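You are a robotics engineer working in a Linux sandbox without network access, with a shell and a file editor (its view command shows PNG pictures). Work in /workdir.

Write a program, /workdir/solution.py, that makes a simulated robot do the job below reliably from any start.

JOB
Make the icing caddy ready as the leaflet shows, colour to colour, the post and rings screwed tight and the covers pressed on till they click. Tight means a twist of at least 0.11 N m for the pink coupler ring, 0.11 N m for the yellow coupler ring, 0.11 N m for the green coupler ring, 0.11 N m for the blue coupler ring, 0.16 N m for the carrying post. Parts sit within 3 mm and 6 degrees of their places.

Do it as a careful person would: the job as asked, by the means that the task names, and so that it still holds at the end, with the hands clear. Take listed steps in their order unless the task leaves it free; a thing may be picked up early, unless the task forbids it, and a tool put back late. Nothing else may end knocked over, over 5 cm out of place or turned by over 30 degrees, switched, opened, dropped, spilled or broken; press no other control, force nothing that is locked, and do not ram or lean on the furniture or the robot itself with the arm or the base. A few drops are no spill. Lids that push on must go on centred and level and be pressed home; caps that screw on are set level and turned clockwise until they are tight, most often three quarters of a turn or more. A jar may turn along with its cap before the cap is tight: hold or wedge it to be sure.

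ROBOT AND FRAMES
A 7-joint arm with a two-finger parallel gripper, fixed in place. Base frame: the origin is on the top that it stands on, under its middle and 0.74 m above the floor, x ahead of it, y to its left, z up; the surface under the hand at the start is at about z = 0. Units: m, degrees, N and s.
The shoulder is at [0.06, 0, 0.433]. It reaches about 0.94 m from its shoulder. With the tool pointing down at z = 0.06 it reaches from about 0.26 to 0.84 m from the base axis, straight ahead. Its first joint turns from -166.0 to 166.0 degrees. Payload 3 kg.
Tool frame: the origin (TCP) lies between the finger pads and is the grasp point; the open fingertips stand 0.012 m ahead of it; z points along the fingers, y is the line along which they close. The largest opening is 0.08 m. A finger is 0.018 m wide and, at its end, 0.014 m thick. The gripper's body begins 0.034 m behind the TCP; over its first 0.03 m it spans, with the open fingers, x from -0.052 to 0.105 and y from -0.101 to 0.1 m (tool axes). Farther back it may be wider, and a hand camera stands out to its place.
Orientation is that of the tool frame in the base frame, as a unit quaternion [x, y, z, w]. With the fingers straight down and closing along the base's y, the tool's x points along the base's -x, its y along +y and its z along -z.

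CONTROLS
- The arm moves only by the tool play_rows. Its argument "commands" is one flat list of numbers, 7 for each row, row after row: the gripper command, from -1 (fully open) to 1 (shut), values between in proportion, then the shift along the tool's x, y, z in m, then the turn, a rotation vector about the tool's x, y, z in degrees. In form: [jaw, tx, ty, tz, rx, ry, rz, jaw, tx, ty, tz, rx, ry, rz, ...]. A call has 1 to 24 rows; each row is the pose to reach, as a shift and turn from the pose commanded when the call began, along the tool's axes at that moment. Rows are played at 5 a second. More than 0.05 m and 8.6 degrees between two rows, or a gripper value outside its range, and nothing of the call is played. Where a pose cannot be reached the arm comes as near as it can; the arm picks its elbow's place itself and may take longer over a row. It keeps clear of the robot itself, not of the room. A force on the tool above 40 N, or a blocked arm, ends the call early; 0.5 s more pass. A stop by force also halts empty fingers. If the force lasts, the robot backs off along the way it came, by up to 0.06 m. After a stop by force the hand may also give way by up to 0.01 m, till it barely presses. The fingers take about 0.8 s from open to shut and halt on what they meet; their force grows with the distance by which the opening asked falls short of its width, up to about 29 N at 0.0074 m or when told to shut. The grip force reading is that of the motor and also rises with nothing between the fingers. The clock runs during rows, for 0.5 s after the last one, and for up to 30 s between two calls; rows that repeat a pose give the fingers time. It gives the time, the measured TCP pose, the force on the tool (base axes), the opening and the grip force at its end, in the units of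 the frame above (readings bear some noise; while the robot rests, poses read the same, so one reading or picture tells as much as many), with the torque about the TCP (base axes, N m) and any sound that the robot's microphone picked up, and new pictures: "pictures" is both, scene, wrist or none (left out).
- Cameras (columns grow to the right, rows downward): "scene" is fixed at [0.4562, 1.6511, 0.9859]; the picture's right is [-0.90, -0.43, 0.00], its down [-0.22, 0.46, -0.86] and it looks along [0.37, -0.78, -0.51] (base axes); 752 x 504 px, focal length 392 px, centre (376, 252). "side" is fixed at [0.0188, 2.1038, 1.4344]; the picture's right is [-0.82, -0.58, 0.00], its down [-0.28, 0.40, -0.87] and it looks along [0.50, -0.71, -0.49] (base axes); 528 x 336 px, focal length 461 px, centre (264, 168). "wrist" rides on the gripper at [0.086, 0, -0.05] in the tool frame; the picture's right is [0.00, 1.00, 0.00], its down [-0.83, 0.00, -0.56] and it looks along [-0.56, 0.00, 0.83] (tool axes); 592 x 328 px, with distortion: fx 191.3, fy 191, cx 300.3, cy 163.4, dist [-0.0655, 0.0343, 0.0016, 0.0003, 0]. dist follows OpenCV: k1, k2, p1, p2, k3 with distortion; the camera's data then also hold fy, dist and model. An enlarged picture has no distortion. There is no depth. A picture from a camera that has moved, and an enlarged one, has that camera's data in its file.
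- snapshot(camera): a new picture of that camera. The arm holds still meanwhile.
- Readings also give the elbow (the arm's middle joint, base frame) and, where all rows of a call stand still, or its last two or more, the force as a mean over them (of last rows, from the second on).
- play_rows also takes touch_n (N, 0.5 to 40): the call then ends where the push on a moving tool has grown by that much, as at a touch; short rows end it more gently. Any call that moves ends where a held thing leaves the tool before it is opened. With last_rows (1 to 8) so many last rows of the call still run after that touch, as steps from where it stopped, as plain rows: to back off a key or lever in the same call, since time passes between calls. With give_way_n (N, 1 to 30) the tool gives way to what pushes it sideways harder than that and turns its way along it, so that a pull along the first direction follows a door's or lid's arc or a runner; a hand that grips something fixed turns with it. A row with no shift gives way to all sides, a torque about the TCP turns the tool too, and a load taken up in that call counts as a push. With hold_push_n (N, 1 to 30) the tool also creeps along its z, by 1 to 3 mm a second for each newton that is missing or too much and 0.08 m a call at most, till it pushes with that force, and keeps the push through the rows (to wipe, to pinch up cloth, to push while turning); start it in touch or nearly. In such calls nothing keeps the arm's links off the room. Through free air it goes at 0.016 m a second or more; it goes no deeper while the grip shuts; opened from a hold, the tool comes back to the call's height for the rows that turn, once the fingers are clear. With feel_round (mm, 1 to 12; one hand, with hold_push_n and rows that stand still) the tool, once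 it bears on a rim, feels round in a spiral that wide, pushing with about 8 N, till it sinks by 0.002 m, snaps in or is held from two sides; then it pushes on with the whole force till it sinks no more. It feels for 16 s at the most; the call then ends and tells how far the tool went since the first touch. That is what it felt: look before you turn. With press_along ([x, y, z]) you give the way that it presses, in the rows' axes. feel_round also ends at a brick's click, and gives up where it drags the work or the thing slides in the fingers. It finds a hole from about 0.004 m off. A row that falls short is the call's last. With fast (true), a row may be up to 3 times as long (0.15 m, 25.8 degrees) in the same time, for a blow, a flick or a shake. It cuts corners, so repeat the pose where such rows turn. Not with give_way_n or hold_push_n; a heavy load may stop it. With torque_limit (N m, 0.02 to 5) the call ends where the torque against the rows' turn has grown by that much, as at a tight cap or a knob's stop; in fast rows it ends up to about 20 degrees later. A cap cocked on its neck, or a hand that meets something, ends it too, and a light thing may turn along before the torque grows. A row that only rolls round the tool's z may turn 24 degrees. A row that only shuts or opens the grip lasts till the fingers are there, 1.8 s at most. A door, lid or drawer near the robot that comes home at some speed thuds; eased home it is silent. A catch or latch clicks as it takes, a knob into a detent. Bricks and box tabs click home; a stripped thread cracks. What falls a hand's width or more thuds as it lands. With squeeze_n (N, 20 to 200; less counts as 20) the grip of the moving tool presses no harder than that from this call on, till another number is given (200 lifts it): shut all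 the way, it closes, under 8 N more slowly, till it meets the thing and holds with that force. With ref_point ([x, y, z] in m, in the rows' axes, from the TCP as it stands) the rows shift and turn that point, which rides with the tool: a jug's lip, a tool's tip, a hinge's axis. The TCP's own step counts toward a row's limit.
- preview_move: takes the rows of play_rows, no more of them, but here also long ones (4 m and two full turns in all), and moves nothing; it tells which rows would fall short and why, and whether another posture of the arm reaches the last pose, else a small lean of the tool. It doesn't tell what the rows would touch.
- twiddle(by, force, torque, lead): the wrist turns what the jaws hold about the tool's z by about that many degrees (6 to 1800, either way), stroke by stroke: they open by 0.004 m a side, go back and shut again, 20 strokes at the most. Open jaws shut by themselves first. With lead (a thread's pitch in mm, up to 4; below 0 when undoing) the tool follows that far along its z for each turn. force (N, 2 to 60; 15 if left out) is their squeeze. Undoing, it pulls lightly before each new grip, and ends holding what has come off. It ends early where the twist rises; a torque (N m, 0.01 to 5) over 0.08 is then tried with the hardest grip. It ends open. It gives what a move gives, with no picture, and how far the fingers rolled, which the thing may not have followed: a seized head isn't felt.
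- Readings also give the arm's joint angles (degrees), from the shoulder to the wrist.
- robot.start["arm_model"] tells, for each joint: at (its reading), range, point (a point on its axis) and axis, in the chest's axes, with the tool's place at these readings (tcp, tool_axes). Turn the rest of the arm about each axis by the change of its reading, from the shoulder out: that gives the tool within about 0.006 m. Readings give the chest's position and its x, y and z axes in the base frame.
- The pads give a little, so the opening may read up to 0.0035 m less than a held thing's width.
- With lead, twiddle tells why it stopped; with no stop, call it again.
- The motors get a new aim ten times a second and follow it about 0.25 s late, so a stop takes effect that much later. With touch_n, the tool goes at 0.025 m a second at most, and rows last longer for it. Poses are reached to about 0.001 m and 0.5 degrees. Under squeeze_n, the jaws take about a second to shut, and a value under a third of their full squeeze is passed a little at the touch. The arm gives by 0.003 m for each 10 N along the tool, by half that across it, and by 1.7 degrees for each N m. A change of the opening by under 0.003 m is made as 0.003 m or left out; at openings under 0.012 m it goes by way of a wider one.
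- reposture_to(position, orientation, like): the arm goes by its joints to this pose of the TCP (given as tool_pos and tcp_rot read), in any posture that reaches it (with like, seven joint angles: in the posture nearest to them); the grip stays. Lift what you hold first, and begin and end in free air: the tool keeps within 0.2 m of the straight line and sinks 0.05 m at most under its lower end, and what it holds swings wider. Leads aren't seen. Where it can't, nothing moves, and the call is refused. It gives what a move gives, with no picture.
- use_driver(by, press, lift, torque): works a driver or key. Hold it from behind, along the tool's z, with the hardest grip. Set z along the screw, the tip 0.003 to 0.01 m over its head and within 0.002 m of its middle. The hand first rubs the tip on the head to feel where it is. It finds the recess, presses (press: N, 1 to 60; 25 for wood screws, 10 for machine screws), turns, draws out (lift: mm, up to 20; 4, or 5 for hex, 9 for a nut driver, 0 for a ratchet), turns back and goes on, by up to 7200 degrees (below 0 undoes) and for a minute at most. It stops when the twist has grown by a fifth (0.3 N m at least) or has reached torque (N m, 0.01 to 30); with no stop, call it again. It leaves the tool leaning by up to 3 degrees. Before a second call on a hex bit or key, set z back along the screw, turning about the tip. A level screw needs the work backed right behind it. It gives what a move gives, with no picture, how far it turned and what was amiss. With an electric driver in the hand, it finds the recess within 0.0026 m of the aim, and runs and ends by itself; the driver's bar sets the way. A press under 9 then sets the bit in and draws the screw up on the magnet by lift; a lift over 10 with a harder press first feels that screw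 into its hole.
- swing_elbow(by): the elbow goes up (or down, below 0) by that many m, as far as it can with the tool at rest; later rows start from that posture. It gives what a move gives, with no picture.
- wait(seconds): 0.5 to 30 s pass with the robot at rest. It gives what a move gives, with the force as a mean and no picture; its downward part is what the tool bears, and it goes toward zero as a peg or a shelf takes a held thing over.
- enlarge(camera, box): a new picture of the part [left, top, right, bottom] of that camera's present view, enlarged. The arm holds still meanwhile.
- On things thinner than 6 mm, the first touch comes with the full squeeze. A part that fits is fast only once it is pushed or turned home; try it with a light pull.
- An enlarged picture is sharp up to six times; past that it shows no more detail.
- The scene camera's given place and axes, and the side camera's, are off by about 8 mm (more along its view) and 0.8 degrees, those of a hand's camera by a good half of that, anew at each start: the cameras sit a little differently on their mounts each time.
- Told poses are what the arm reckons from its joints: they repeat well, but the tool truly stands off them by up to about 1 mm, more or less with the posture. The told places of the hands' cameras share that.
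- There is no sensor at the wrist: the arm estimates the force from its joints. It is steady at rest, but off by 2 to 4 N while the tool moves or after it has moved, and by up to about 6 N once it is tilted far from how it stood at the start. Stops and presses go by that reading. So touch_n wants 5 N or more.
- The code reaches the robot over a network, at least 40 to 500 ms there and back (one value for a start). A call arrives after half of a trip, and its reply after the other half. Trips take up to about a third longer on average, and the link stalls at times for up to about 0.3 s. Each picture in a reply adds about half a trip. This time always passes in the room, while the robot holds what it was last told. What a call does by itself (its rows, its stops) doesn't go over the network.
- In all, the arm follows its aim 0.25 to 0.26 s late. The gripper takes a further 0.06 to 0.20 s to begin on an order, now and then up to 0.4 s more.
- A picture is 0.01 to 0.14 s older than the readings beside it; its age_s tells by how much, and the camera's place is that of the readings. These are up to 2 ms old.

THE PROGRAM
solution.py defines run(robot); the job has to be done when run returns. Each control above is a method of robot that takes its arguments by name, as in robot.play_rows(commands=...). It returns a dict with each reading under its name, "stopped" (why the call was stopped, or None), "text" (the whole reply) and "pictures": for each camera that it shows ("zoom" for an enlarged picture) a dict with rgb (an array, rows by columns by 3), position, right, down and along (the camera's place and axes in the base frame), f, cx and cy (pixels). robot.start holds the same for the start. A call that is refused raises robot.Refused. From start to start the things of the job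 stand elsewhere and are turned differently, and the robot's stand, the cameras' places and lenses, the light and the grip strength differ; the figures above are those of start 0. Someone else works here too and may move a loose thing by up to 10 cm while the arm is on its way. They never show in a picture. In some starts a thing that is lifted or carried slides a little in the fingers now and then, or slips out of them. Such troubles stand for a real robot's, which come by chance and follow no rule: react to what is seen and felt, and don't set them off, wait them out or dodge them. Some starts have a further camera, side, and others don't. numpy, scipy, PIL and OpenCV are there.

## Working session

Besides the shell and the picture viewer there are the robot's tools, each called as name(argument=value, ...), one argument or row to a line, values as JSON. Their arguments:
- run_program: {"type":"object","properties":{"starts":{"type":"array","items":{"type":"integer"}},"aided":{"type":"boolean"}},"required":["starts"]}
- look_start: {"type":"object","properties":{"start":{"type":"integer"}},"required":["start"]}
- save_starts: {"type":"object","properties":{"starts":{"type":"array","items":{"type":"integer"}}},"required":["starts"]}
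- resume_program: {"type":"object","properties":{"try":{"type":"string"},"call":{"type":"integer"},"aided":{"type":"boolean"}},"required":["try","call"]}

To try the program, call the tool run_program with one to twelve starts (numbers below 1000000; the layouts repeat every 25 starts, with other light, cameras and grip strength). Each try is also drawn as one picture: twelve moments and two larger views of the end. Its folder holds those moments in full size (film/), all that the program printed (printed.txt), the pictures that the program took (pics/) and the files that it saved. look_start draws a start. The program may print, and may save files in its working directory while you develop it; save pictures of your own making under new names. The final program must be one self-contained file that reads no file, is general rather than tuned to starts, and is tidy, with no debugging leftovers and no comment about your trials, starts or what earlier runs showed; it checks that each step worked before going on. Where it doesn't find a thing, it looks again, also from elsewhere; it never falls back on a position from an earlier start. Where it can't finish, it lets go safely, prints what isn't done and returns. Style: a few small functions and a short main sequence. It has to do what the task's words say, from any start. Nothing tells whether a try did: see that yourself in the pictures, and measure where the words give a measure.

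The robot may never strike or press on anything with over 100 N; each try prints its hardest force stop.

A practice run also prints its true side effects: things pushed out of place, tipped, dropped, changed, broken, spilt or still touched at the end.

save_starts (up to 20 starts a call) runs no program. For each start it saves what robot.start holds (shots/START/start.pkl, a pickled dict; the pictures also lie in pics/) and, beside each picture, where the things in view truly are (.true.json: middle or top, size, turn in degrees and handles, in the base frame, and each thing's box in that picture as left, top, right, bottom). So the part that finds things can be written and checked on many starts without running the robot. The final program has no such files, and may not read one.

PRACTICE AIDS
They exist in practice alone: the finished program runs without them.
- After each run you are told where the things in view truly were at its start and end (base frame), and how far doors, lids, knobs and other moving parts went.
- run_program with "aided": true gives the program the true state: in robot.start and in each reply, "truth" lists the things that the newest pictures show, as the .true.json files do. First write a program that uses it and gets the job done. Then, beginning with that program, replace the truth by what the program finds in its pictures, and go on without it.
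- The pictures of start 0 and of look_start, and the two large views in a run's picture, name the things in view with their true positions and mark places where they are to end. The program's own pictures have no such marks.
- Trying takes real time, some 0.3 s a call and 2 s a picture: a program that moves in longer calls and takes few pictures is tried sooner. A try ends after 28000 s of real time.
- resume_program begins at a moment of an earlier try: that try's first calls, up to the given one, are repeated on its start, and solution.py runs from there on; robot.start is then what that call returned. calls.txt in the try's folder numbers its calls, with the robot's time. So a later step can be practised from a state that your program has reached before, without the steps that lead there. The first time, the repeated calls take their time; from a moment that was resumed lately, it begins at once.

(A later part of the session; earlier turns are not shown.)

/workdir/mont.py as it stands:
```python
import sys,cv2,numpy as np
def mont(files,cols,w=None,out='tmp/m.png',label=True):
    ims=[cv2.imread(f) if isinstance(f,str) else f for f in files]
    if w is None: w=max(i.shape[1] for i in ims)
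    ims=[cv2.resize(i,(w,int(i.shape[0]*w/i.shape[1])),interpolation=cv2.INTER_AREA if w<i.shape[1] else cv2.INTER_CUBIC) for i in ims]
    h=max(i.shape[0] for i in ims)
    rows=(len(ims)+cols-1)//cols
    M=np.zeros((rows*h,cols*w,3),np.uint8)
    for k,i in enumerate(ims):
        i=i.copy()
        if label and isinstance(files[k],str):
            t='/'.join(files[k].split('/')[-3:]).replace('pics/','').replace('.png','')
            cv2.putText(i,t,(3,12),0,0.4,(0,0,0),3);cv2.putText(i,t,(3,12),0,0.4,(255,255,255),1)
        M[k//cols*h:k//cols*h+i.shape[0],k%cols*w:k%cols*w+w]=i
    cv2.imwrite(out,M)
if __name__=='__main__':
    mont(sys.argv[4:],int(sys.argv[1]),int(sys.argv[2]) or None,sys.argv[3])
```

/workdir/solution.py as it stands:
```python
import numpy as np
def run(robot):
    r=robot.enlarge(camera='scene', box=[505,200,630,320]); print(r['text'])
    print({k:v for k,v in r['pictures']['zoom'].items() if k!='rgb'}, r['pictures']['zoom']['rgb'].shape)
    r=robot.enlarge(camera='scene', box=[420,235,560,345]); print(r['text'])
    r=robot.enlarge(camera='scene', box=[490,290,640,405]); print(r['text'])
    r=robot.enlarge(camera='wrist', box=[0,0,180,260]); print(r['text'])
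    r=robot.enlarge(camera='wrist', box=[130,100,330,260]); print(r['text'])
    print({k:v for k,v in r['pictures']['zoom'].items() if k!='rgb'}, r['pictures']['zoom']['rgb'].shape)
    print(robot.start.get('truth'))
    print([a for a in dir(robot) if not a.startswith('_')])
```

View /workdir/tmp/m.png

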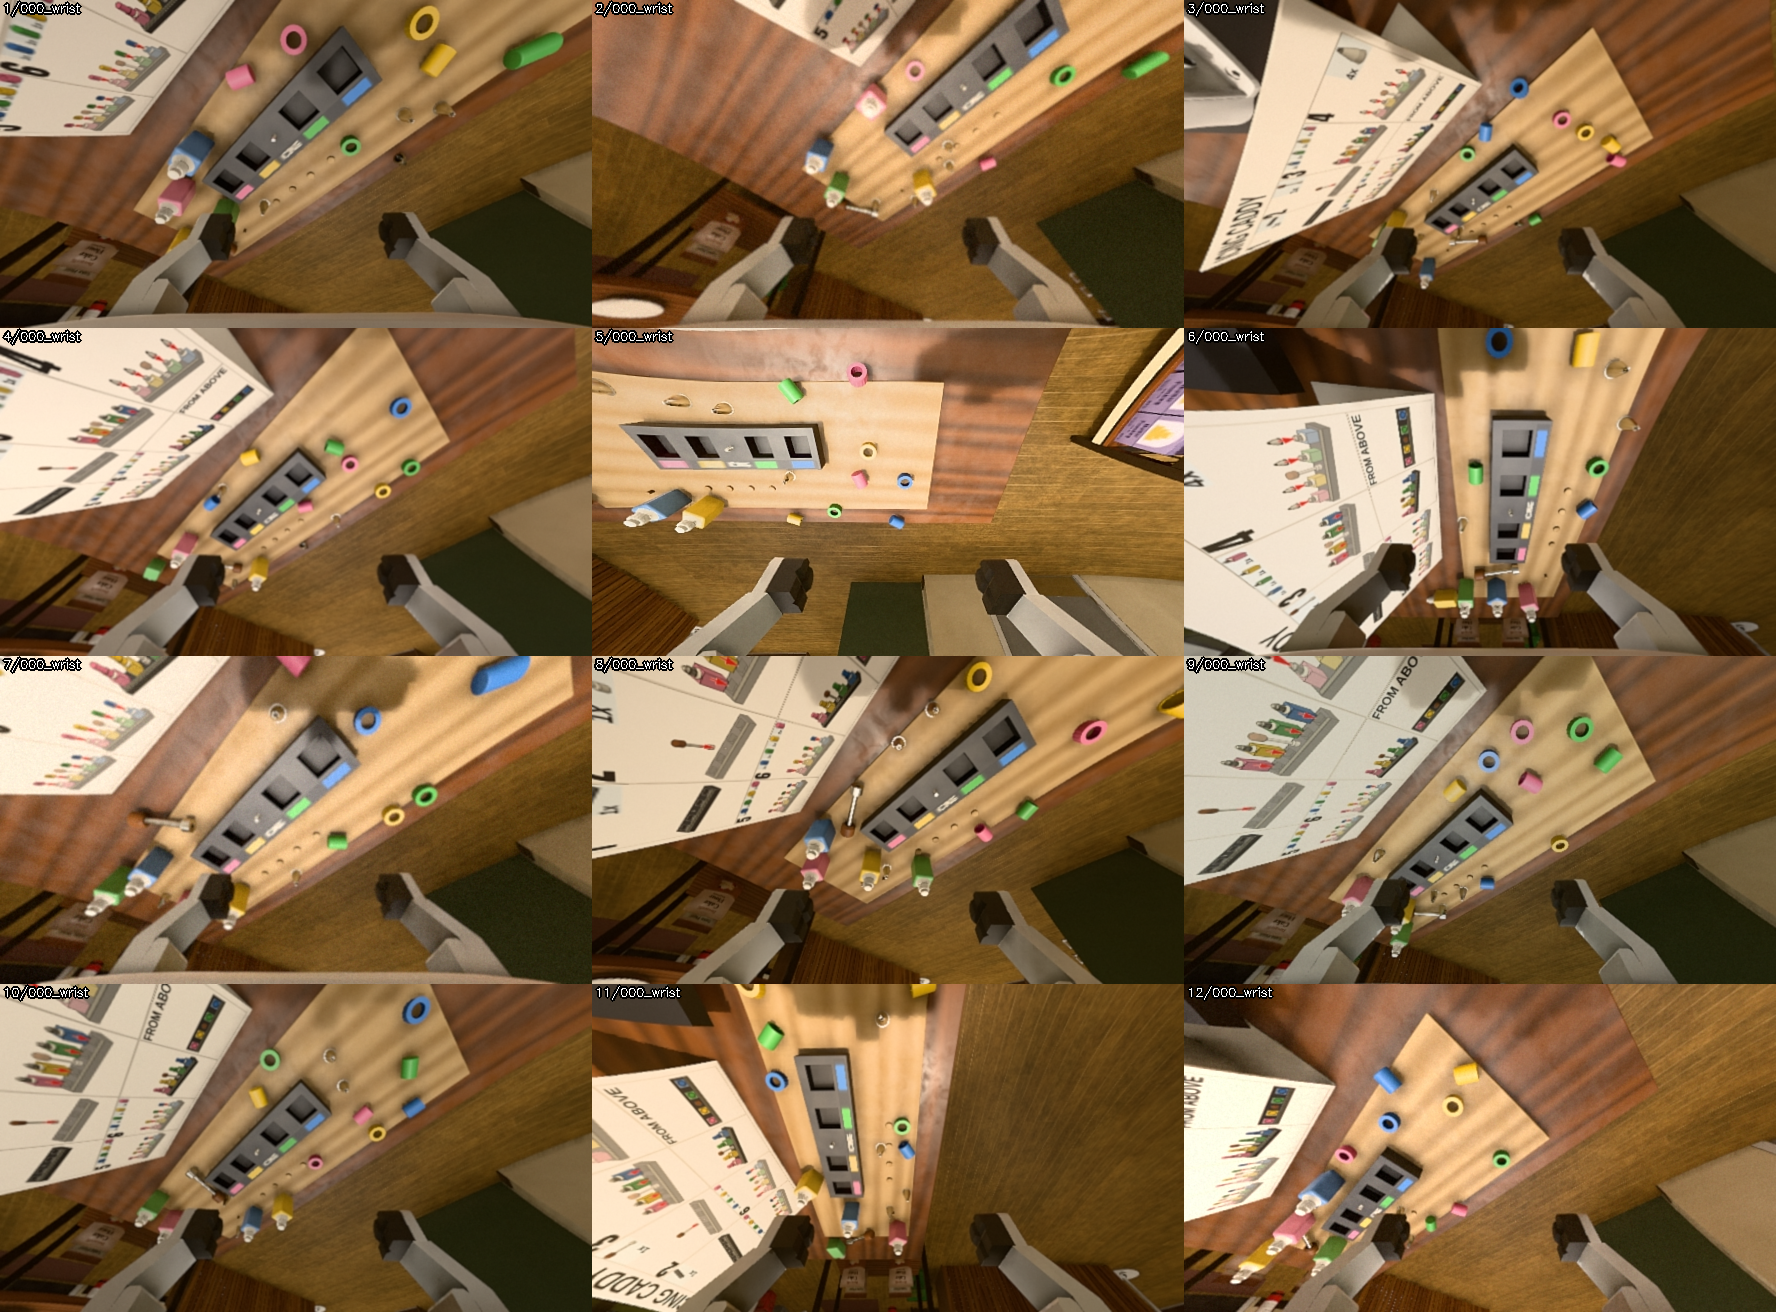

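View /workdir/tmp/m2.png

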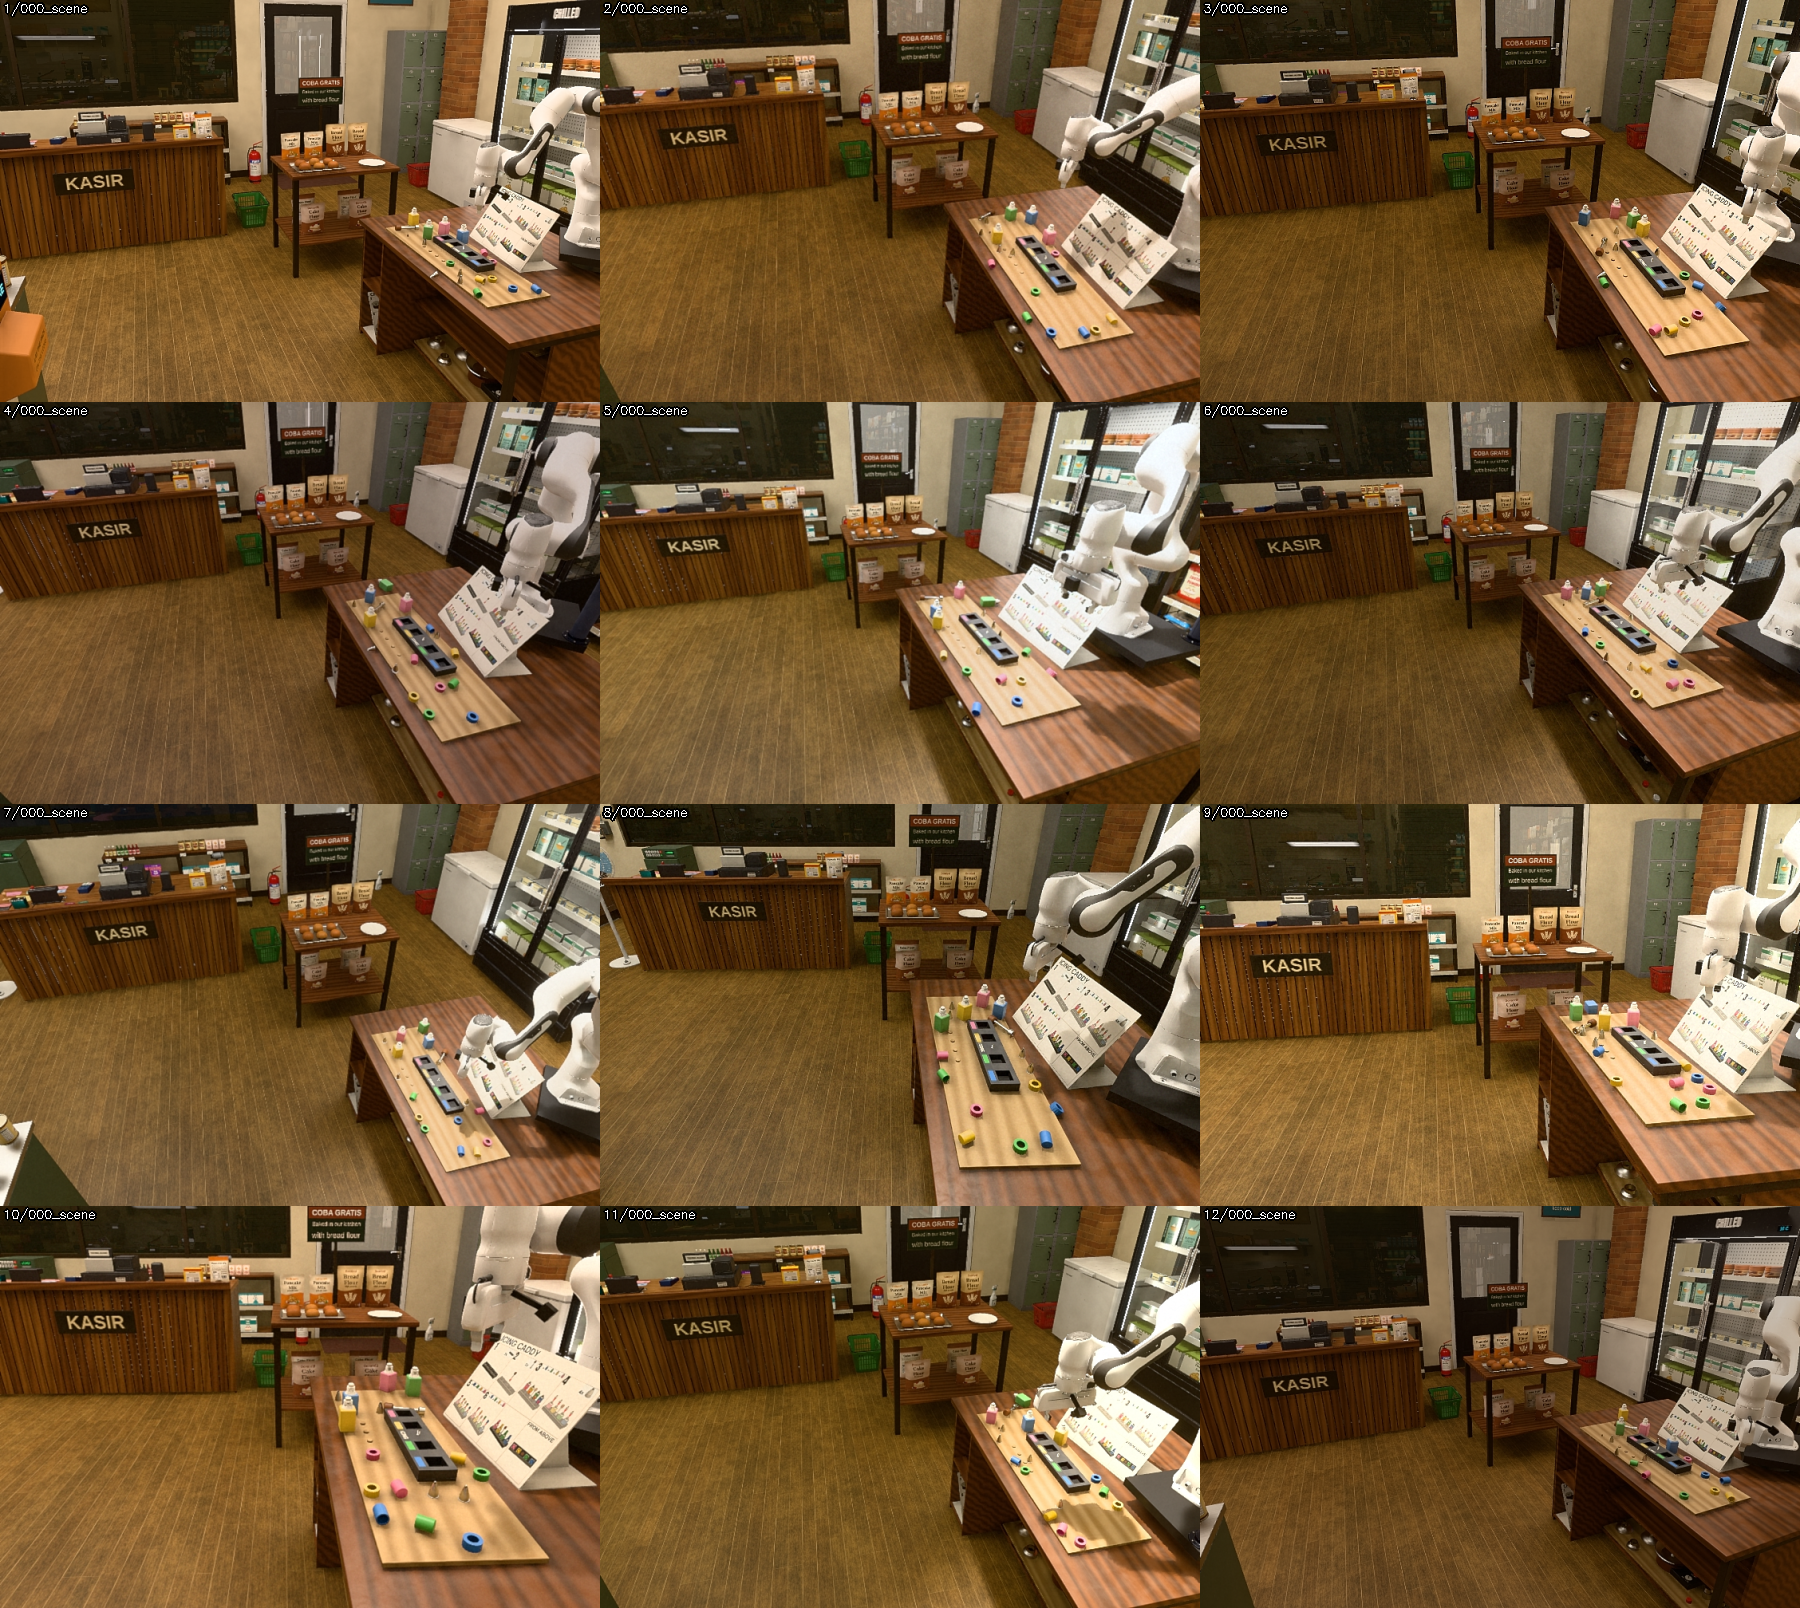

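```bash
cd /workdir
cat > base.py <<'EOF'
import numpy as np, pickle
from scipy.spatial.transform import Rotation as Rot
def pose_of(r):
    T=np.eye(4); T[:3,:3]=Rot.from_quat(r['tcp_rot']).as_matrix(); T[:3,3]=r['tool_pos']; return T
def mk(p,R):
    T=np.eye(4); T[:3,:3]=R; T[:3,3]=p; return T
def down(yaw=0,tilt=0):
    # tool x = -(cos yaw, sin yaw); tilt>0 leans the fingers toward (cos yaw, sin yaw)
    R0=np.diag([-1.,1,-1])
    return Rot.from_euler('z',yaw,degrees=True).as_matrix()@Rot.from_euler('y',-tilt,degrees=True).as_matrix()@R0
class Arm:
    def __init__(s,robot):
        s.robot=robot; s.r=robot.start; s.T=pose_of(s.r); s.jaw=-1. if s.r['width']>0.075 else 1.
    def rows(s,Ts,jaw=None,**kw):
        if jaw is not None: s.jaw=jaw
        Ti=np.linalg.inv(s.T); c=[]
        for T in Ts:
            D=Ti@T; c+=[s.jaw,*D[:3,3],*Rot.from_matrix(D[:3,:3]).as_rotvec(degrees=True)]
        s.r=s.robot.play_rows(commands=[float(x) for x in c],**kw)
        s.T=pose_of(s.r)
        return s.r
    def go(s,T,step=0.04,ang=8,jaw=None,**kw):
        for _ in range(6):
            A=s.T; rv=Rot.from_matrix(A[:3,:3].T@T[:3,:3]).as_rotvec()
            n=int(max(np.linalg.norm(T[:3,3]-A[:3,3])/step,np.degrees(np.linalg.norm(rv))/ang))+1
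            Ts=[mk(A[:3,3]+(T[:3,3]-A[:3,3])*k/n,A[:3,:3]@Rot.from_rotvec(rv*k/n).as_matrix()) for k in range(1,n+1)]
            r=s.rows(Ts[:24],jaw=jaw,**kw)
            if n<=24 or r['stopped']: break
        return r
    def grip(s,jaw,**kw):
        return s.rows([s.T],jaw=jaw,**kw)
def brief(r):
    return ' | '.join(l for l in r['text'].split('\n') if not l.startswith(('chest','elbow')))
def proj(pic,P):
    d=np.asarray(P)-pic['position']; z=d@pic['along']; x=d@pic['right']/z; y=d@pic['down']/z
    if 'dist' in pic:
        k1,k2,p1,p2,k3=pic['dist']; r2=x*x+y*y; g=1+k1*r2+k2*r2*r2
        x,y=x*g+2*p1*x*y+p2*(r2+2*x*x),y*g+p1*(r2+2*y*y)+2*p2*x*y
    return np.stack([pic['cx']+pic['f']*x,pic['cy']+pic.get('fy',pic['f'])*y],-1)
def look_from(P,yaw,tilt,dist):
    R=down(yaw,tilt); along=R@np.array([-0.563,0,0.826]); c=np.asarray(P)-along*dist
    return mk(c-R@np.array([0.086,0,-0.05]),R)
def zoom(robot,k,c=(300,164)):
    w,h=296/k,164/k
    return robot.enlarge(camera='wrist',box=[c[0]-w,c[1]-h,c[0]+w,c[1]+h])
EOF
cat > mk.sh <<'EOF'
#!/bin/bash
# build solution.py from parts
cat "$@" > /workdir/solution.py
EOF
chmod +x mk.sh
cat > exp1.py <<'EOF'
def run(robot):
    a=Arm(robot); sc=robot.start['pictures']['scene']
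    def shot():
        u,v=proj(sc,a.T[:3,3]+[0,0,0.08])
        robot.enlarge(camera='scene',box=[u-70,v-55,u+70,v+55])
    r=a.go(mk([0.5,0.45,0.3],down(35,0))); print(brief(r)); print(r.keys())
    shot()
    r=a.go(mk([0.5,0.45,0.3],down(95,0))); print(brief(r)); shot()
    r=a.go(mk([0.5,0.45,0.3],down(5,0))); print(brief(r)); shot()
    # leaflet
    r=a.go(look_from([0.3,0.2,0.12],35,-75,0.3)); print(brief(r))
    robot.snapshot(camera='wrist'); zoom(robot,1.5)
    shot()
    r=a.go(mk([0.5,0.45,0.3],down(35,0))); print(brief(r))
    r=a.go(look_from([0.54,0.28,0.04],35,-30,0.3)); print(brief(r))
    robot.snapshot(camera='wrist'); zoom(robot,1.7)
    r=a.go(look_from([0.58,0.4,0.03],35,0,0.17)); print(brief(r)); zoom(robot,2)
    r=a.go(mk(a.T[:3,3]+[0,0,0.15],a.T[:3,:3]))
    r=a.go(look_from([0.73,0.17,0.03],15,0,0.25)); print(brief(r)); zoom(robot,2.5)
    r=a.go(look_from([0.728,0.049,0.07],0,10,0.22)); print(brief(r)); zoom(robot,2)
EOF
./mk.sh base.py exp1.py
```

```text
(no output)
```

run_program(
  starts=[0],
)

```text
start 0: the program ran to its end; ended at 29 s after 21 calls; force stops 0; side effects: none; picture: runs/004_start0/film.png
truly, at the start (base frame, m): pink icing bottle middle [0.823, 0.088, 0.065], turned -41.0 degrees; star piping tip middle [0.568, 0.435, 0.032], turned 21.0 degrees; yellow icing bottle middle [0.621, 0.047, 0.065], turned 122.0 degrees; star piping tip middle [0.6, 0.378, 0.032], turned -112.0 degrees; green icing bottle middle [0.728, 0.049, 0.065], turned -98.0 degrees; star piping tip middle [0.859, 0.221, 0.008], turned -45.0 degrees; blue icing bottle middle [0.55, 0.098, 0.065], turned -13.0 degrees; star piping tip middle [0.542, 0.474, 0.032], turned -160.0 degrees; pink coupler ring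 middle [0.439, 0.204, 0.023], turned 44.0 degrees; pink tip cover middle [0.471, 0.529, 0.028], turned -119.0 degrees; yellow coupler ring middle [0.24, 0.551, 0.023], turned -15.0 degrees; yellow tip cover middle [0.328, 0.337, 0.028], turned -72.0 degrees; green coupler ring middle [0.392, 0.646, 0.023], turned 88.0 degrees; green tip cover middle [0.392, 0.26, 0.028], turned -100.0 degrees; blue coupler ring middle [0.147, 0.44, 0.017], turned -48.0 degrees; blue tip cover middle [0.255, 0.428, 0.028], turned -89.0 degrees
truly, at the end (base frame, m): pink icing bottle middle [0.823, 0.088, 0.065], turned -41.0 degrees; star piping tip middle [0.568, 0.435, 0.032], turned 21.0 degrees; yellow icing bottle middle [0.621, 0.047, 0.065], turned 122.0 degrees; star piping tip middle [0.6, 0.378, 0.032], turned -112.0 degrees; green icing bottle middle [0.728, 0.049, 0.065], turned -98.0 degrees; star piping tip middle [0.859, 0.221, 0.008], turned -45.0 degrees; blue icing bottle middle [0.55, 0.098, 0.065], turned -13.0 degrees; star piping tip middle [0.542, 0.474, 0.032], turned -160.0 degrees; pink coupler ring middle [0.439, 0.204, 0.023], turned 44.0 degrees; pink tip cover middle [0.471, 0.529, 0.028], turned -119.0 degrees; yellow coupler ring middle [0.24, 0.551, 0.023], turned -15.0 degrees; yellow tip cover middle [0.328, 0.337, 0.028], turned -72.0 degrees; green coupler ring middle [0.392, 0.646, 0.023], turned 88.0 degrees; green tip cover middle [0.392, 0.26, 0.028], turned -100.0 degrees; blue coupler ring middle [0.147, 0.44, 0.017], turned -48.0 degrees; blue tip cover middle [0.255, 0.428, 0.028], turned -89.0 degrees
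ition', 'chest axes', 'pictures'])
clock: 4.7 | tool_pos: [0.5001, 0.4507, 0.2999] | tcp_rot: [0.738, -0.674, 0.002, 0.001] | ft_force: [2.9, 1.0, 0.1] | ft_torque: [-0.19, 0.35, -0.08] | width: 0.0799 | finger_force: 0.0 | joint angles: [36.3, 22.6, 10.2, 108.2, -5.4, 49.6, -46.0] | joints allow a turn about the tool's z of: [200.0, -190.0]
clock: 8.2 | tool_pos: [0.4995, 0.4493, 0.3007] | tcp_rot: [-0.04, 0.999, 0.001, 0.001] | ft_force: [1.4, 1.3, -0.5] | ft_torque: [-0.15, 0.14, -0.06] | width: 0.0799 | finger_force: 0.0 | joint angles: [49.3, 22.1, -4.0, 108.6, 2.1, 49.2, 39.7] | joints allow a turn about the tool's z of: [110.0, -280.0]
clock: 11.6 | tool_pos: [0.4402, 0.2971, 0.251] | tcp_rot: [-0.24, 0.758, -0.179, -0.579] | ft_force: [-0.1, 1.5, -2.2] | ft_torque: [-0.06, 0.08, 0.09] | width: 0.0799 | finger_force: 0.1 | joint angles: [35.2, 53.3, 2.3, 73.8, 1.6, 127.6, 2.9] | joints allow a turn about the tool's z of: [170.0, -260.0]
clock: 16.3 | tool_pos: [0.4985, 0.4506, 0.2973] | tcp_rot: [-0.306, 0.952, -0.001, -0.001] | ft_force: [1.3, -0.2, -0.8] | ft_torque: [0.02, 0.13, -0.07] | width: 0.0799 | finger_force: 0.1 | joint angles: [43.7, 22.5, 2.3, 108.4, -1.3, 49.3, 11.0] | joints allow a turn about the tool's z of: [140.0, -250.0]
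clock: 18.8 | tool_pos: [0.5611, 0.2955, 0.2549] | tcp_rot: [-0.289, 0.922, -0.08, -0.246] | ft_force: [1.8, 1.3, -2.7] | ft_torque: [-0.09, 0.26, -0.01] | width: 0.0799 | finger_force: 0.1 | joint angles: [32.5, 35.8, -1.6, 90.9, -1.3, 83.3, -3.3] | joints allow a turn about the tool's z of: [150.0, -240.0]
clock: 22.1 | tool_pos: [0.5722, 0.394, 0.1199] | tcp_rot: [-0.299, 0.954, 0.001, -0.002] | ft_force: [1.8, 1.2, 1.3] | ft_torque: [-0.14, 0.26, -0.02] | width: 0.0799 | finger_force: 0.0 | joint angles: [38.0, 44.1, -0.5, 102.6, 1.1, 33.5, 2.0] | joints allow a turn about the tool's z of: [150.0, -240.0]
clock: 26.3 | tool_pos: [0.6778, 0.1564, 0.1873] | tcp_rot: [-0.134, 0.991, 0.002, -0.001] | ft_force: [0.8, 2.4, 0.6] | ft_torque: [-0.15, 0.07, -0.08] | width: 0.0799 | finger_force: 0.1 | joint angles: [21.5, 35.0, -7.6, 107.1, 7.5, 38.5, -6.1] | joints allow a turn about the tool's z of: [150.0, -240.0]
clock: 28.0 | tool_pos: [0.6664, 0.0491, 0.1928] | tcp_rot: [0.005, 0.996, 0.0, 0.091] | ft_force: [1.9, 1.9, 0.5] | ft_torque: [-0.13, 0.3, -0.1] | width: 0.0799 | finger_force: 0.0 | joint angles: [16.8, 28.8, -11.2, 121.7, 11.7, 20.0, -2.6] | joints allow a turn about the tool's z of: [150.0, -250.0]
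```

```bash
cd /workdir; d=$(ls -d runs/* | tail -1); cat $d/printed.txt; ls $d/pics | grep png; cat $d/calls.txt
```

```text
clock: 1.9 | tool_pos: [0.5001, 0.4496, 0.2995] | tcp_rot: [-0.301, 0.954, 0.0, -0.002] | ft_force: [0.6, 0.8, 1.0] | ft_torque: [-0.01, 0.1, -0.05] | width: 0.0799 | finger_force: 0.2 | joint angles: [45.0, 22.4, 0.6, 108.2, -0.2, 49.6, 10.7] | joints allow a turn about the tool's z of: [140.0, -250.0]
dict_keys(['stopped', 'text', 'clock', 'tool_pos', 'tcp_rot', 'ft_force', 'ft_torque', 'width', 'finger_force', 'joint angles', 'elbow', "joints allow a turn about the tool's z of", 'chest position', 'chest axes', 'pictures'])
clock: 4.7 | tool_pos: [0.5001, 0.4507, 0.2999] | tcp_rot: [0.738, -0.674, 0.002, 0.001] | ft_force: [2.9, 1.0, 0.1] | ft_torque: [-0.19, 0.35, -0.08] | width: 0.0799 | finger_force: 0.0 | joint angles: [36.3, 22.6, 10.2, 108.2, -5.4, 49.6, -46.0] | joints allow a turn about the tool's z of: [200.0, -190.0]
clock: 8.2 | tool_pos: [0.4995, 0.4493, 0.3007] | tcp_rot: [-0.04, 0.999, 0.001, 0.001] | ft_force: [1.4, 1.3, -0.5] | ft_torque: [-0.15, 0.14, -0.06] | width: 0.0799 | finger_force: 0.0 | joint angles: [49.3, 22.1, -4.0, 108.6, 2.1, 49.2, 39.7] | joints allow a turn about the tool's z of: [110.0, -280.0]
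clock: 11.6 | tool_pos: [0.4402, 0.2971, 0.251] | tcp_rot: [-0.24, 0.758, -0.179, -0.579] | ft_force: [-0.1, 1.5, -2.2] | ft_torque: [-0.06, 0.08, 0.09] | width: 0.0799 | finger_force: 0.1 | joint angles: [35.2, 53.3, 2.3, 73.8, 1.6, 127.6, 2.9] | joints allow a turn about the tool's z of: [170.0, -260.0]
clock: 16.3 | tool_pos: [0.4985, 0.4506, 0.2973] | tcp_rot: [-0.306, 0.952, -0.001, -0.001] | ft_force: [1.3, -0.2, -0.8] | ft_torque: [0.02, 0.13, -0.07] | width: 0.0799 | finger_force: 0.1 | joint angles: [43.7, 22.5, 2.3, 108.4, -1.3, 49.3, 11.0] | joints allow a turn about the tool's z of: [140.0, -250.0]
clock: 18.8 | tool_pos: [0.5611, 0.2955, 0.2549] | tcp_rot: [-0.289, 0.922, -0.08, -0.246] | ft_force: [1.8, 1.3, -2.7] | ft_torque: [-0.09, 0.26, -0.01] | width: 0.0799 | finger_force: 0.1 | joint angles: [32.5, 35.8, -1.6, 90.9, -1.3, 83.3, -3.3] | joints allow a turn about the tool's z of: [150.0, -240.0]
clock: 22.1 | tool_pos: [0.5722, 0.394, 0.1199] | tcp_rot: [-0.299, 0.954, 0.001, -0.002] | ft_force: [1.8, 1.2, 1.3] | ft_torque: [-0.14, 0.26, -0.02] | width: 0.0799 | finger_force: 0.0 | joint angles: [38.0, 44.1, -0.5, 102.6, 1.1, 33.5, 2.0] | joints allow a turn about the tool's z of: [150.0, -240.0]
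clock: 26.3 | tool_pos: [0.6778, 0.1564, 0.1873] | tcp_rot: [-0.134, 0.991, 0.002, -0.001] | ft_force: [0.8, 2.4, 0.6] | ft_torque: [-0.15, 0.07, -0.08] | width: 0.0799 | finger_force: 0.1 | joint angles: [21.5, 35.0, -7.6, 107.1, 7.5, 38.5, -6.1] | joints allow a turn about the tool's z of: [150.0, -240.0]
clock: 28.0 | tool_pos: [0.6664, 0.0491, 0.1928] | tcp_rot: [0.005, 0.996, 0.0, 0.091] | ft_force: [1.9, 1.9, 0.5] | ft_torque: [-0.13, 0.3, -0.1] | width: 0.0799 | finger_force: 0.0 | joint angles: [16.8, 28.8, -11.2, 121.7, 11.7, 20.0, -2.6] | joints allow a turn about the tool's z of: [150.0, -250.0]
000_scene.png
000_side.png
000_wrist.png
002_zoom.png
004_zoom.png
007_zoom.png
009_wrist.png
010_zoom.png
011_zoom.png
015_wrist.png
016_zoom.png
019_zoom.png
022_zoom.png
025_zoom.png
1 1.9 s play_rows
2 2.1 s enlarge
3 4.7 s play_rows
4 4.9 s enlarge
5 8.2 s play_rows
6 8.5 s enlarge
7 11.6 s play_rows
8 11.8 s snapshot
9 12.2 s enlarge
10 12.6 s enlarge
11 16.3 s play_rows
12 18.8 s play_rows
13 19.1 s snapshot
14 19.5 s enlarge
15 22.1 s play_rows
16 22.4 s enlarge
17 24.1 s play_rows
18 26.3 s play_rows
19 26.5 s enlarge
20 28.0 s play_rows
21 28.3 s enlarge
```

```bash
cd /workdir; d=runs/004_start0/pics; python3 mont.py 2 752 tmp/m.png $d/{002,004,007,011}_zoom.png; python3 mont.py 2 800 tmp/m2.png $d/009_wrist.png $d/{010,016,019,022,025}_zoom.png
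```

```text
(no output)
```

View /workdir/tmp/m.png

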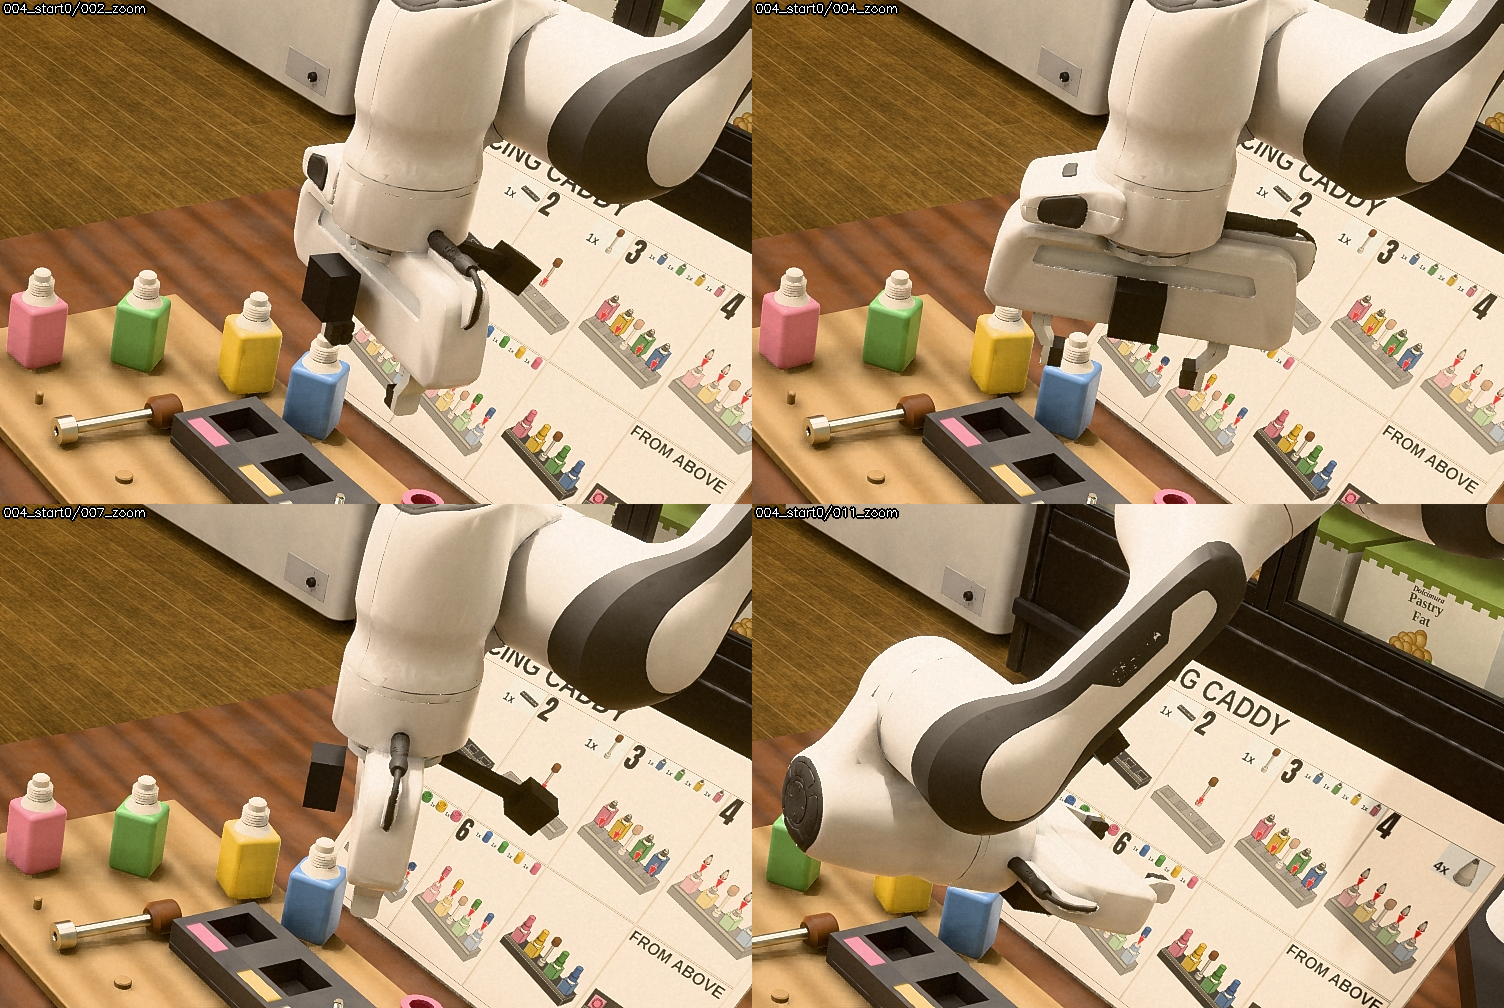

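View /workdir/tmp/m2.png

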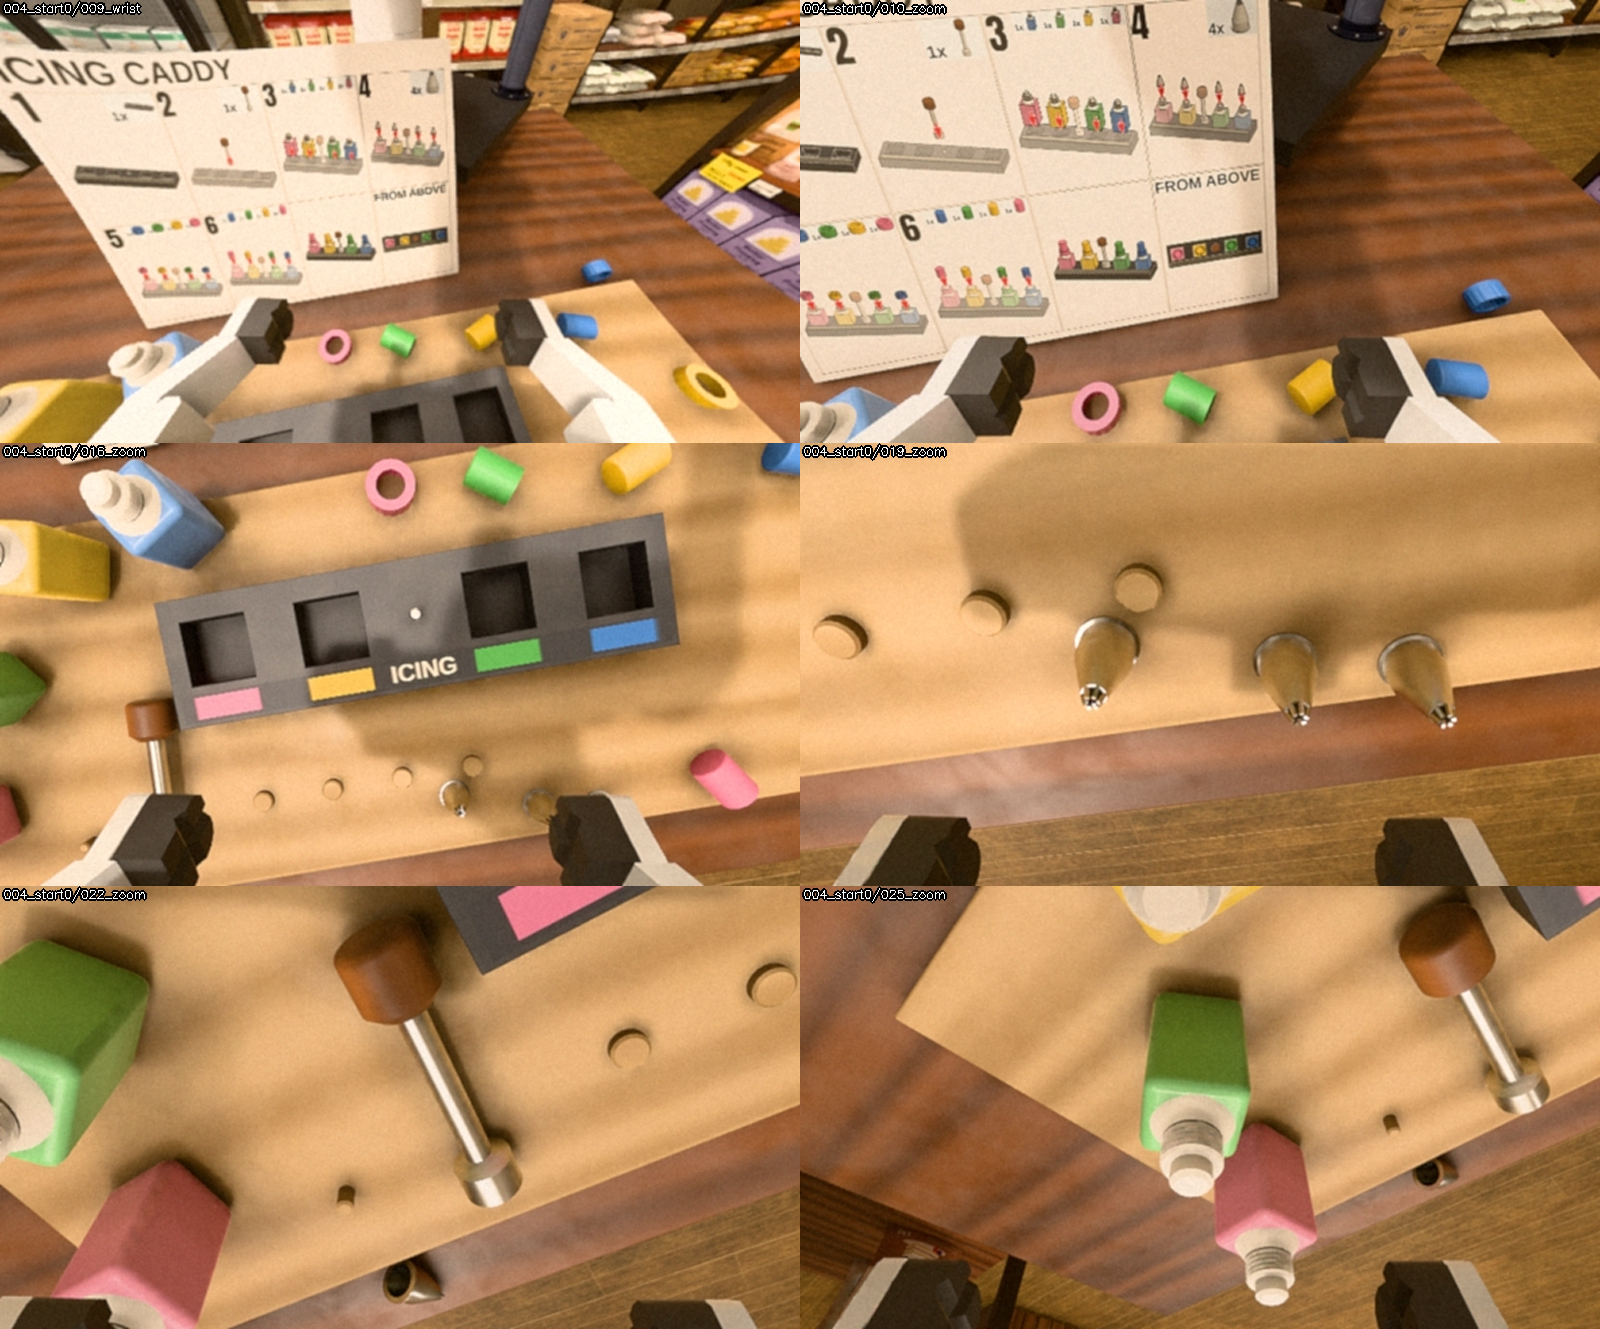

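```bash
cd /workdir; cat > exp2.py <<'EOF'
def run(robot):
    a=Arm(robot); sc=robot.start['pictures']['scene']; log=[]
    def keep(tag,r):
        for c,p in r['pictures'].items():
            log.append((tag,c,p,pose_of(a.r),a.r['width'],r.get('truth')))
        print(len(log)-1,tag,[ (t['name'],t['centre'],t['size'],t['yaw'],t['tilt']) for t in r.get('truth',[]) if 'post' in t['name'] or 'caddy' in t['name'] or 'leaf' in t['name'] or 'board' in t['name']])
    def shot(tag,off):
        u,v=proj(sc,a.T[:3,3]+a.T[:3,:3]@off)
        keep(tag,robot.enlarge(camera='scene',box=[u-60,v-40,u+60,v+40]))
    def view(tag,P,yaw,tilt,dist,k):
        T=look_from(P,yaw,tilt,dist)
        r=a.go(T); r=a.go(T)
        if r['stopped']: print(brief(r))
        keep(tag,zoom(robot,k))
    def up(z=0.3):
        p=a.T[:3,3].copy(); p[2]=z; a.go(mk(p,a.T[:3,:3]))
    P=np.array([0.33,0.72,0.6]); v=P-sc['position']; v/=np.linalg.norm(v)
    up(0.35)
    # view along tool y
    z=np.array([0,0,-1.]); z-=v*(z@v); z/=np.linalg.norm(z)
    y=-v; x=np.cross(y,z)
    a.go(mk(P,np.stack([x,y,z],1))); print(brief(a.r)); shot('hand_y',np.array([0.02,0,-0.07]))
    x=v; y=np.cross(z,x)
    a.go(mk(P,np.stack([x,y,z],1))); print(brief(a.r)); shot('hand_x',np.array([0,0,-0.07]))
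    keep('fingers_open',robot.enlarge(camera='wrist',box=[160,200,280,300]))
    a.grip(0.5); a.grip(0.5);print(brief(a.r)); keep('fingers_20',robot.enlarge(camera='wrist',box=[220,200,380,290]))
    a.grip(1); a.grip(1); print(brief(a.r)); keep('fingers_0',robot.enlarge(camera='wrist',box=[220,200,380,290]))
    a.grip(-1)
    a.go(mk([0.5,0.45,0.33],down(35,0)))
    C=[0.54,0.28,0.04]
    view('caddy',C,45,-34,0.33,1.9)
    view('caddy',C,45,0,0.35,2)
    view('caddy',C,135,-10,0.37,1.5)
    view('caddy',C,45,-60,0.35,2)
    view('caddy',C,-30,-10,0.37,1.5)
    view('stud',C,30,15,0.2,6)
    view('stud',C,45,-34,0.2,4)
    up()
    view('bottle',[0.728,0.049,0.085],-20,30,0.2,3)
    view('post',[0.725,0.18,0.03],45,-34,0.25,3.5)
    view('post',[0.725,0.18,0.03],135,-34,0.25,4.5)
    view('postend',[0.76,0.22,0.03],45,-75,0.2,4)
    up()
    view('tip',[0.568,0.435,0.03],45,25,0.2,6)
    view('cover',[0.471,0.529,0.028],45,-34,0.17,5)
    view('ring',[0.24,0.551,0.023],70,-34,0.17,5)
    view('ring',[0.24,0.551,0.023],70,10,0.17,5)
    view('ringedge',[0.147,0.44,0.017],70,0,0.17,5)
    up()
    view('all',[0.3,0.25,0.1],45,-50,0.45,1.0)
    pickle.dump(log,open('log.pkl','wb'))
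EOF
./mk.sh base.py exp2.py
```

```text
(no output)
```

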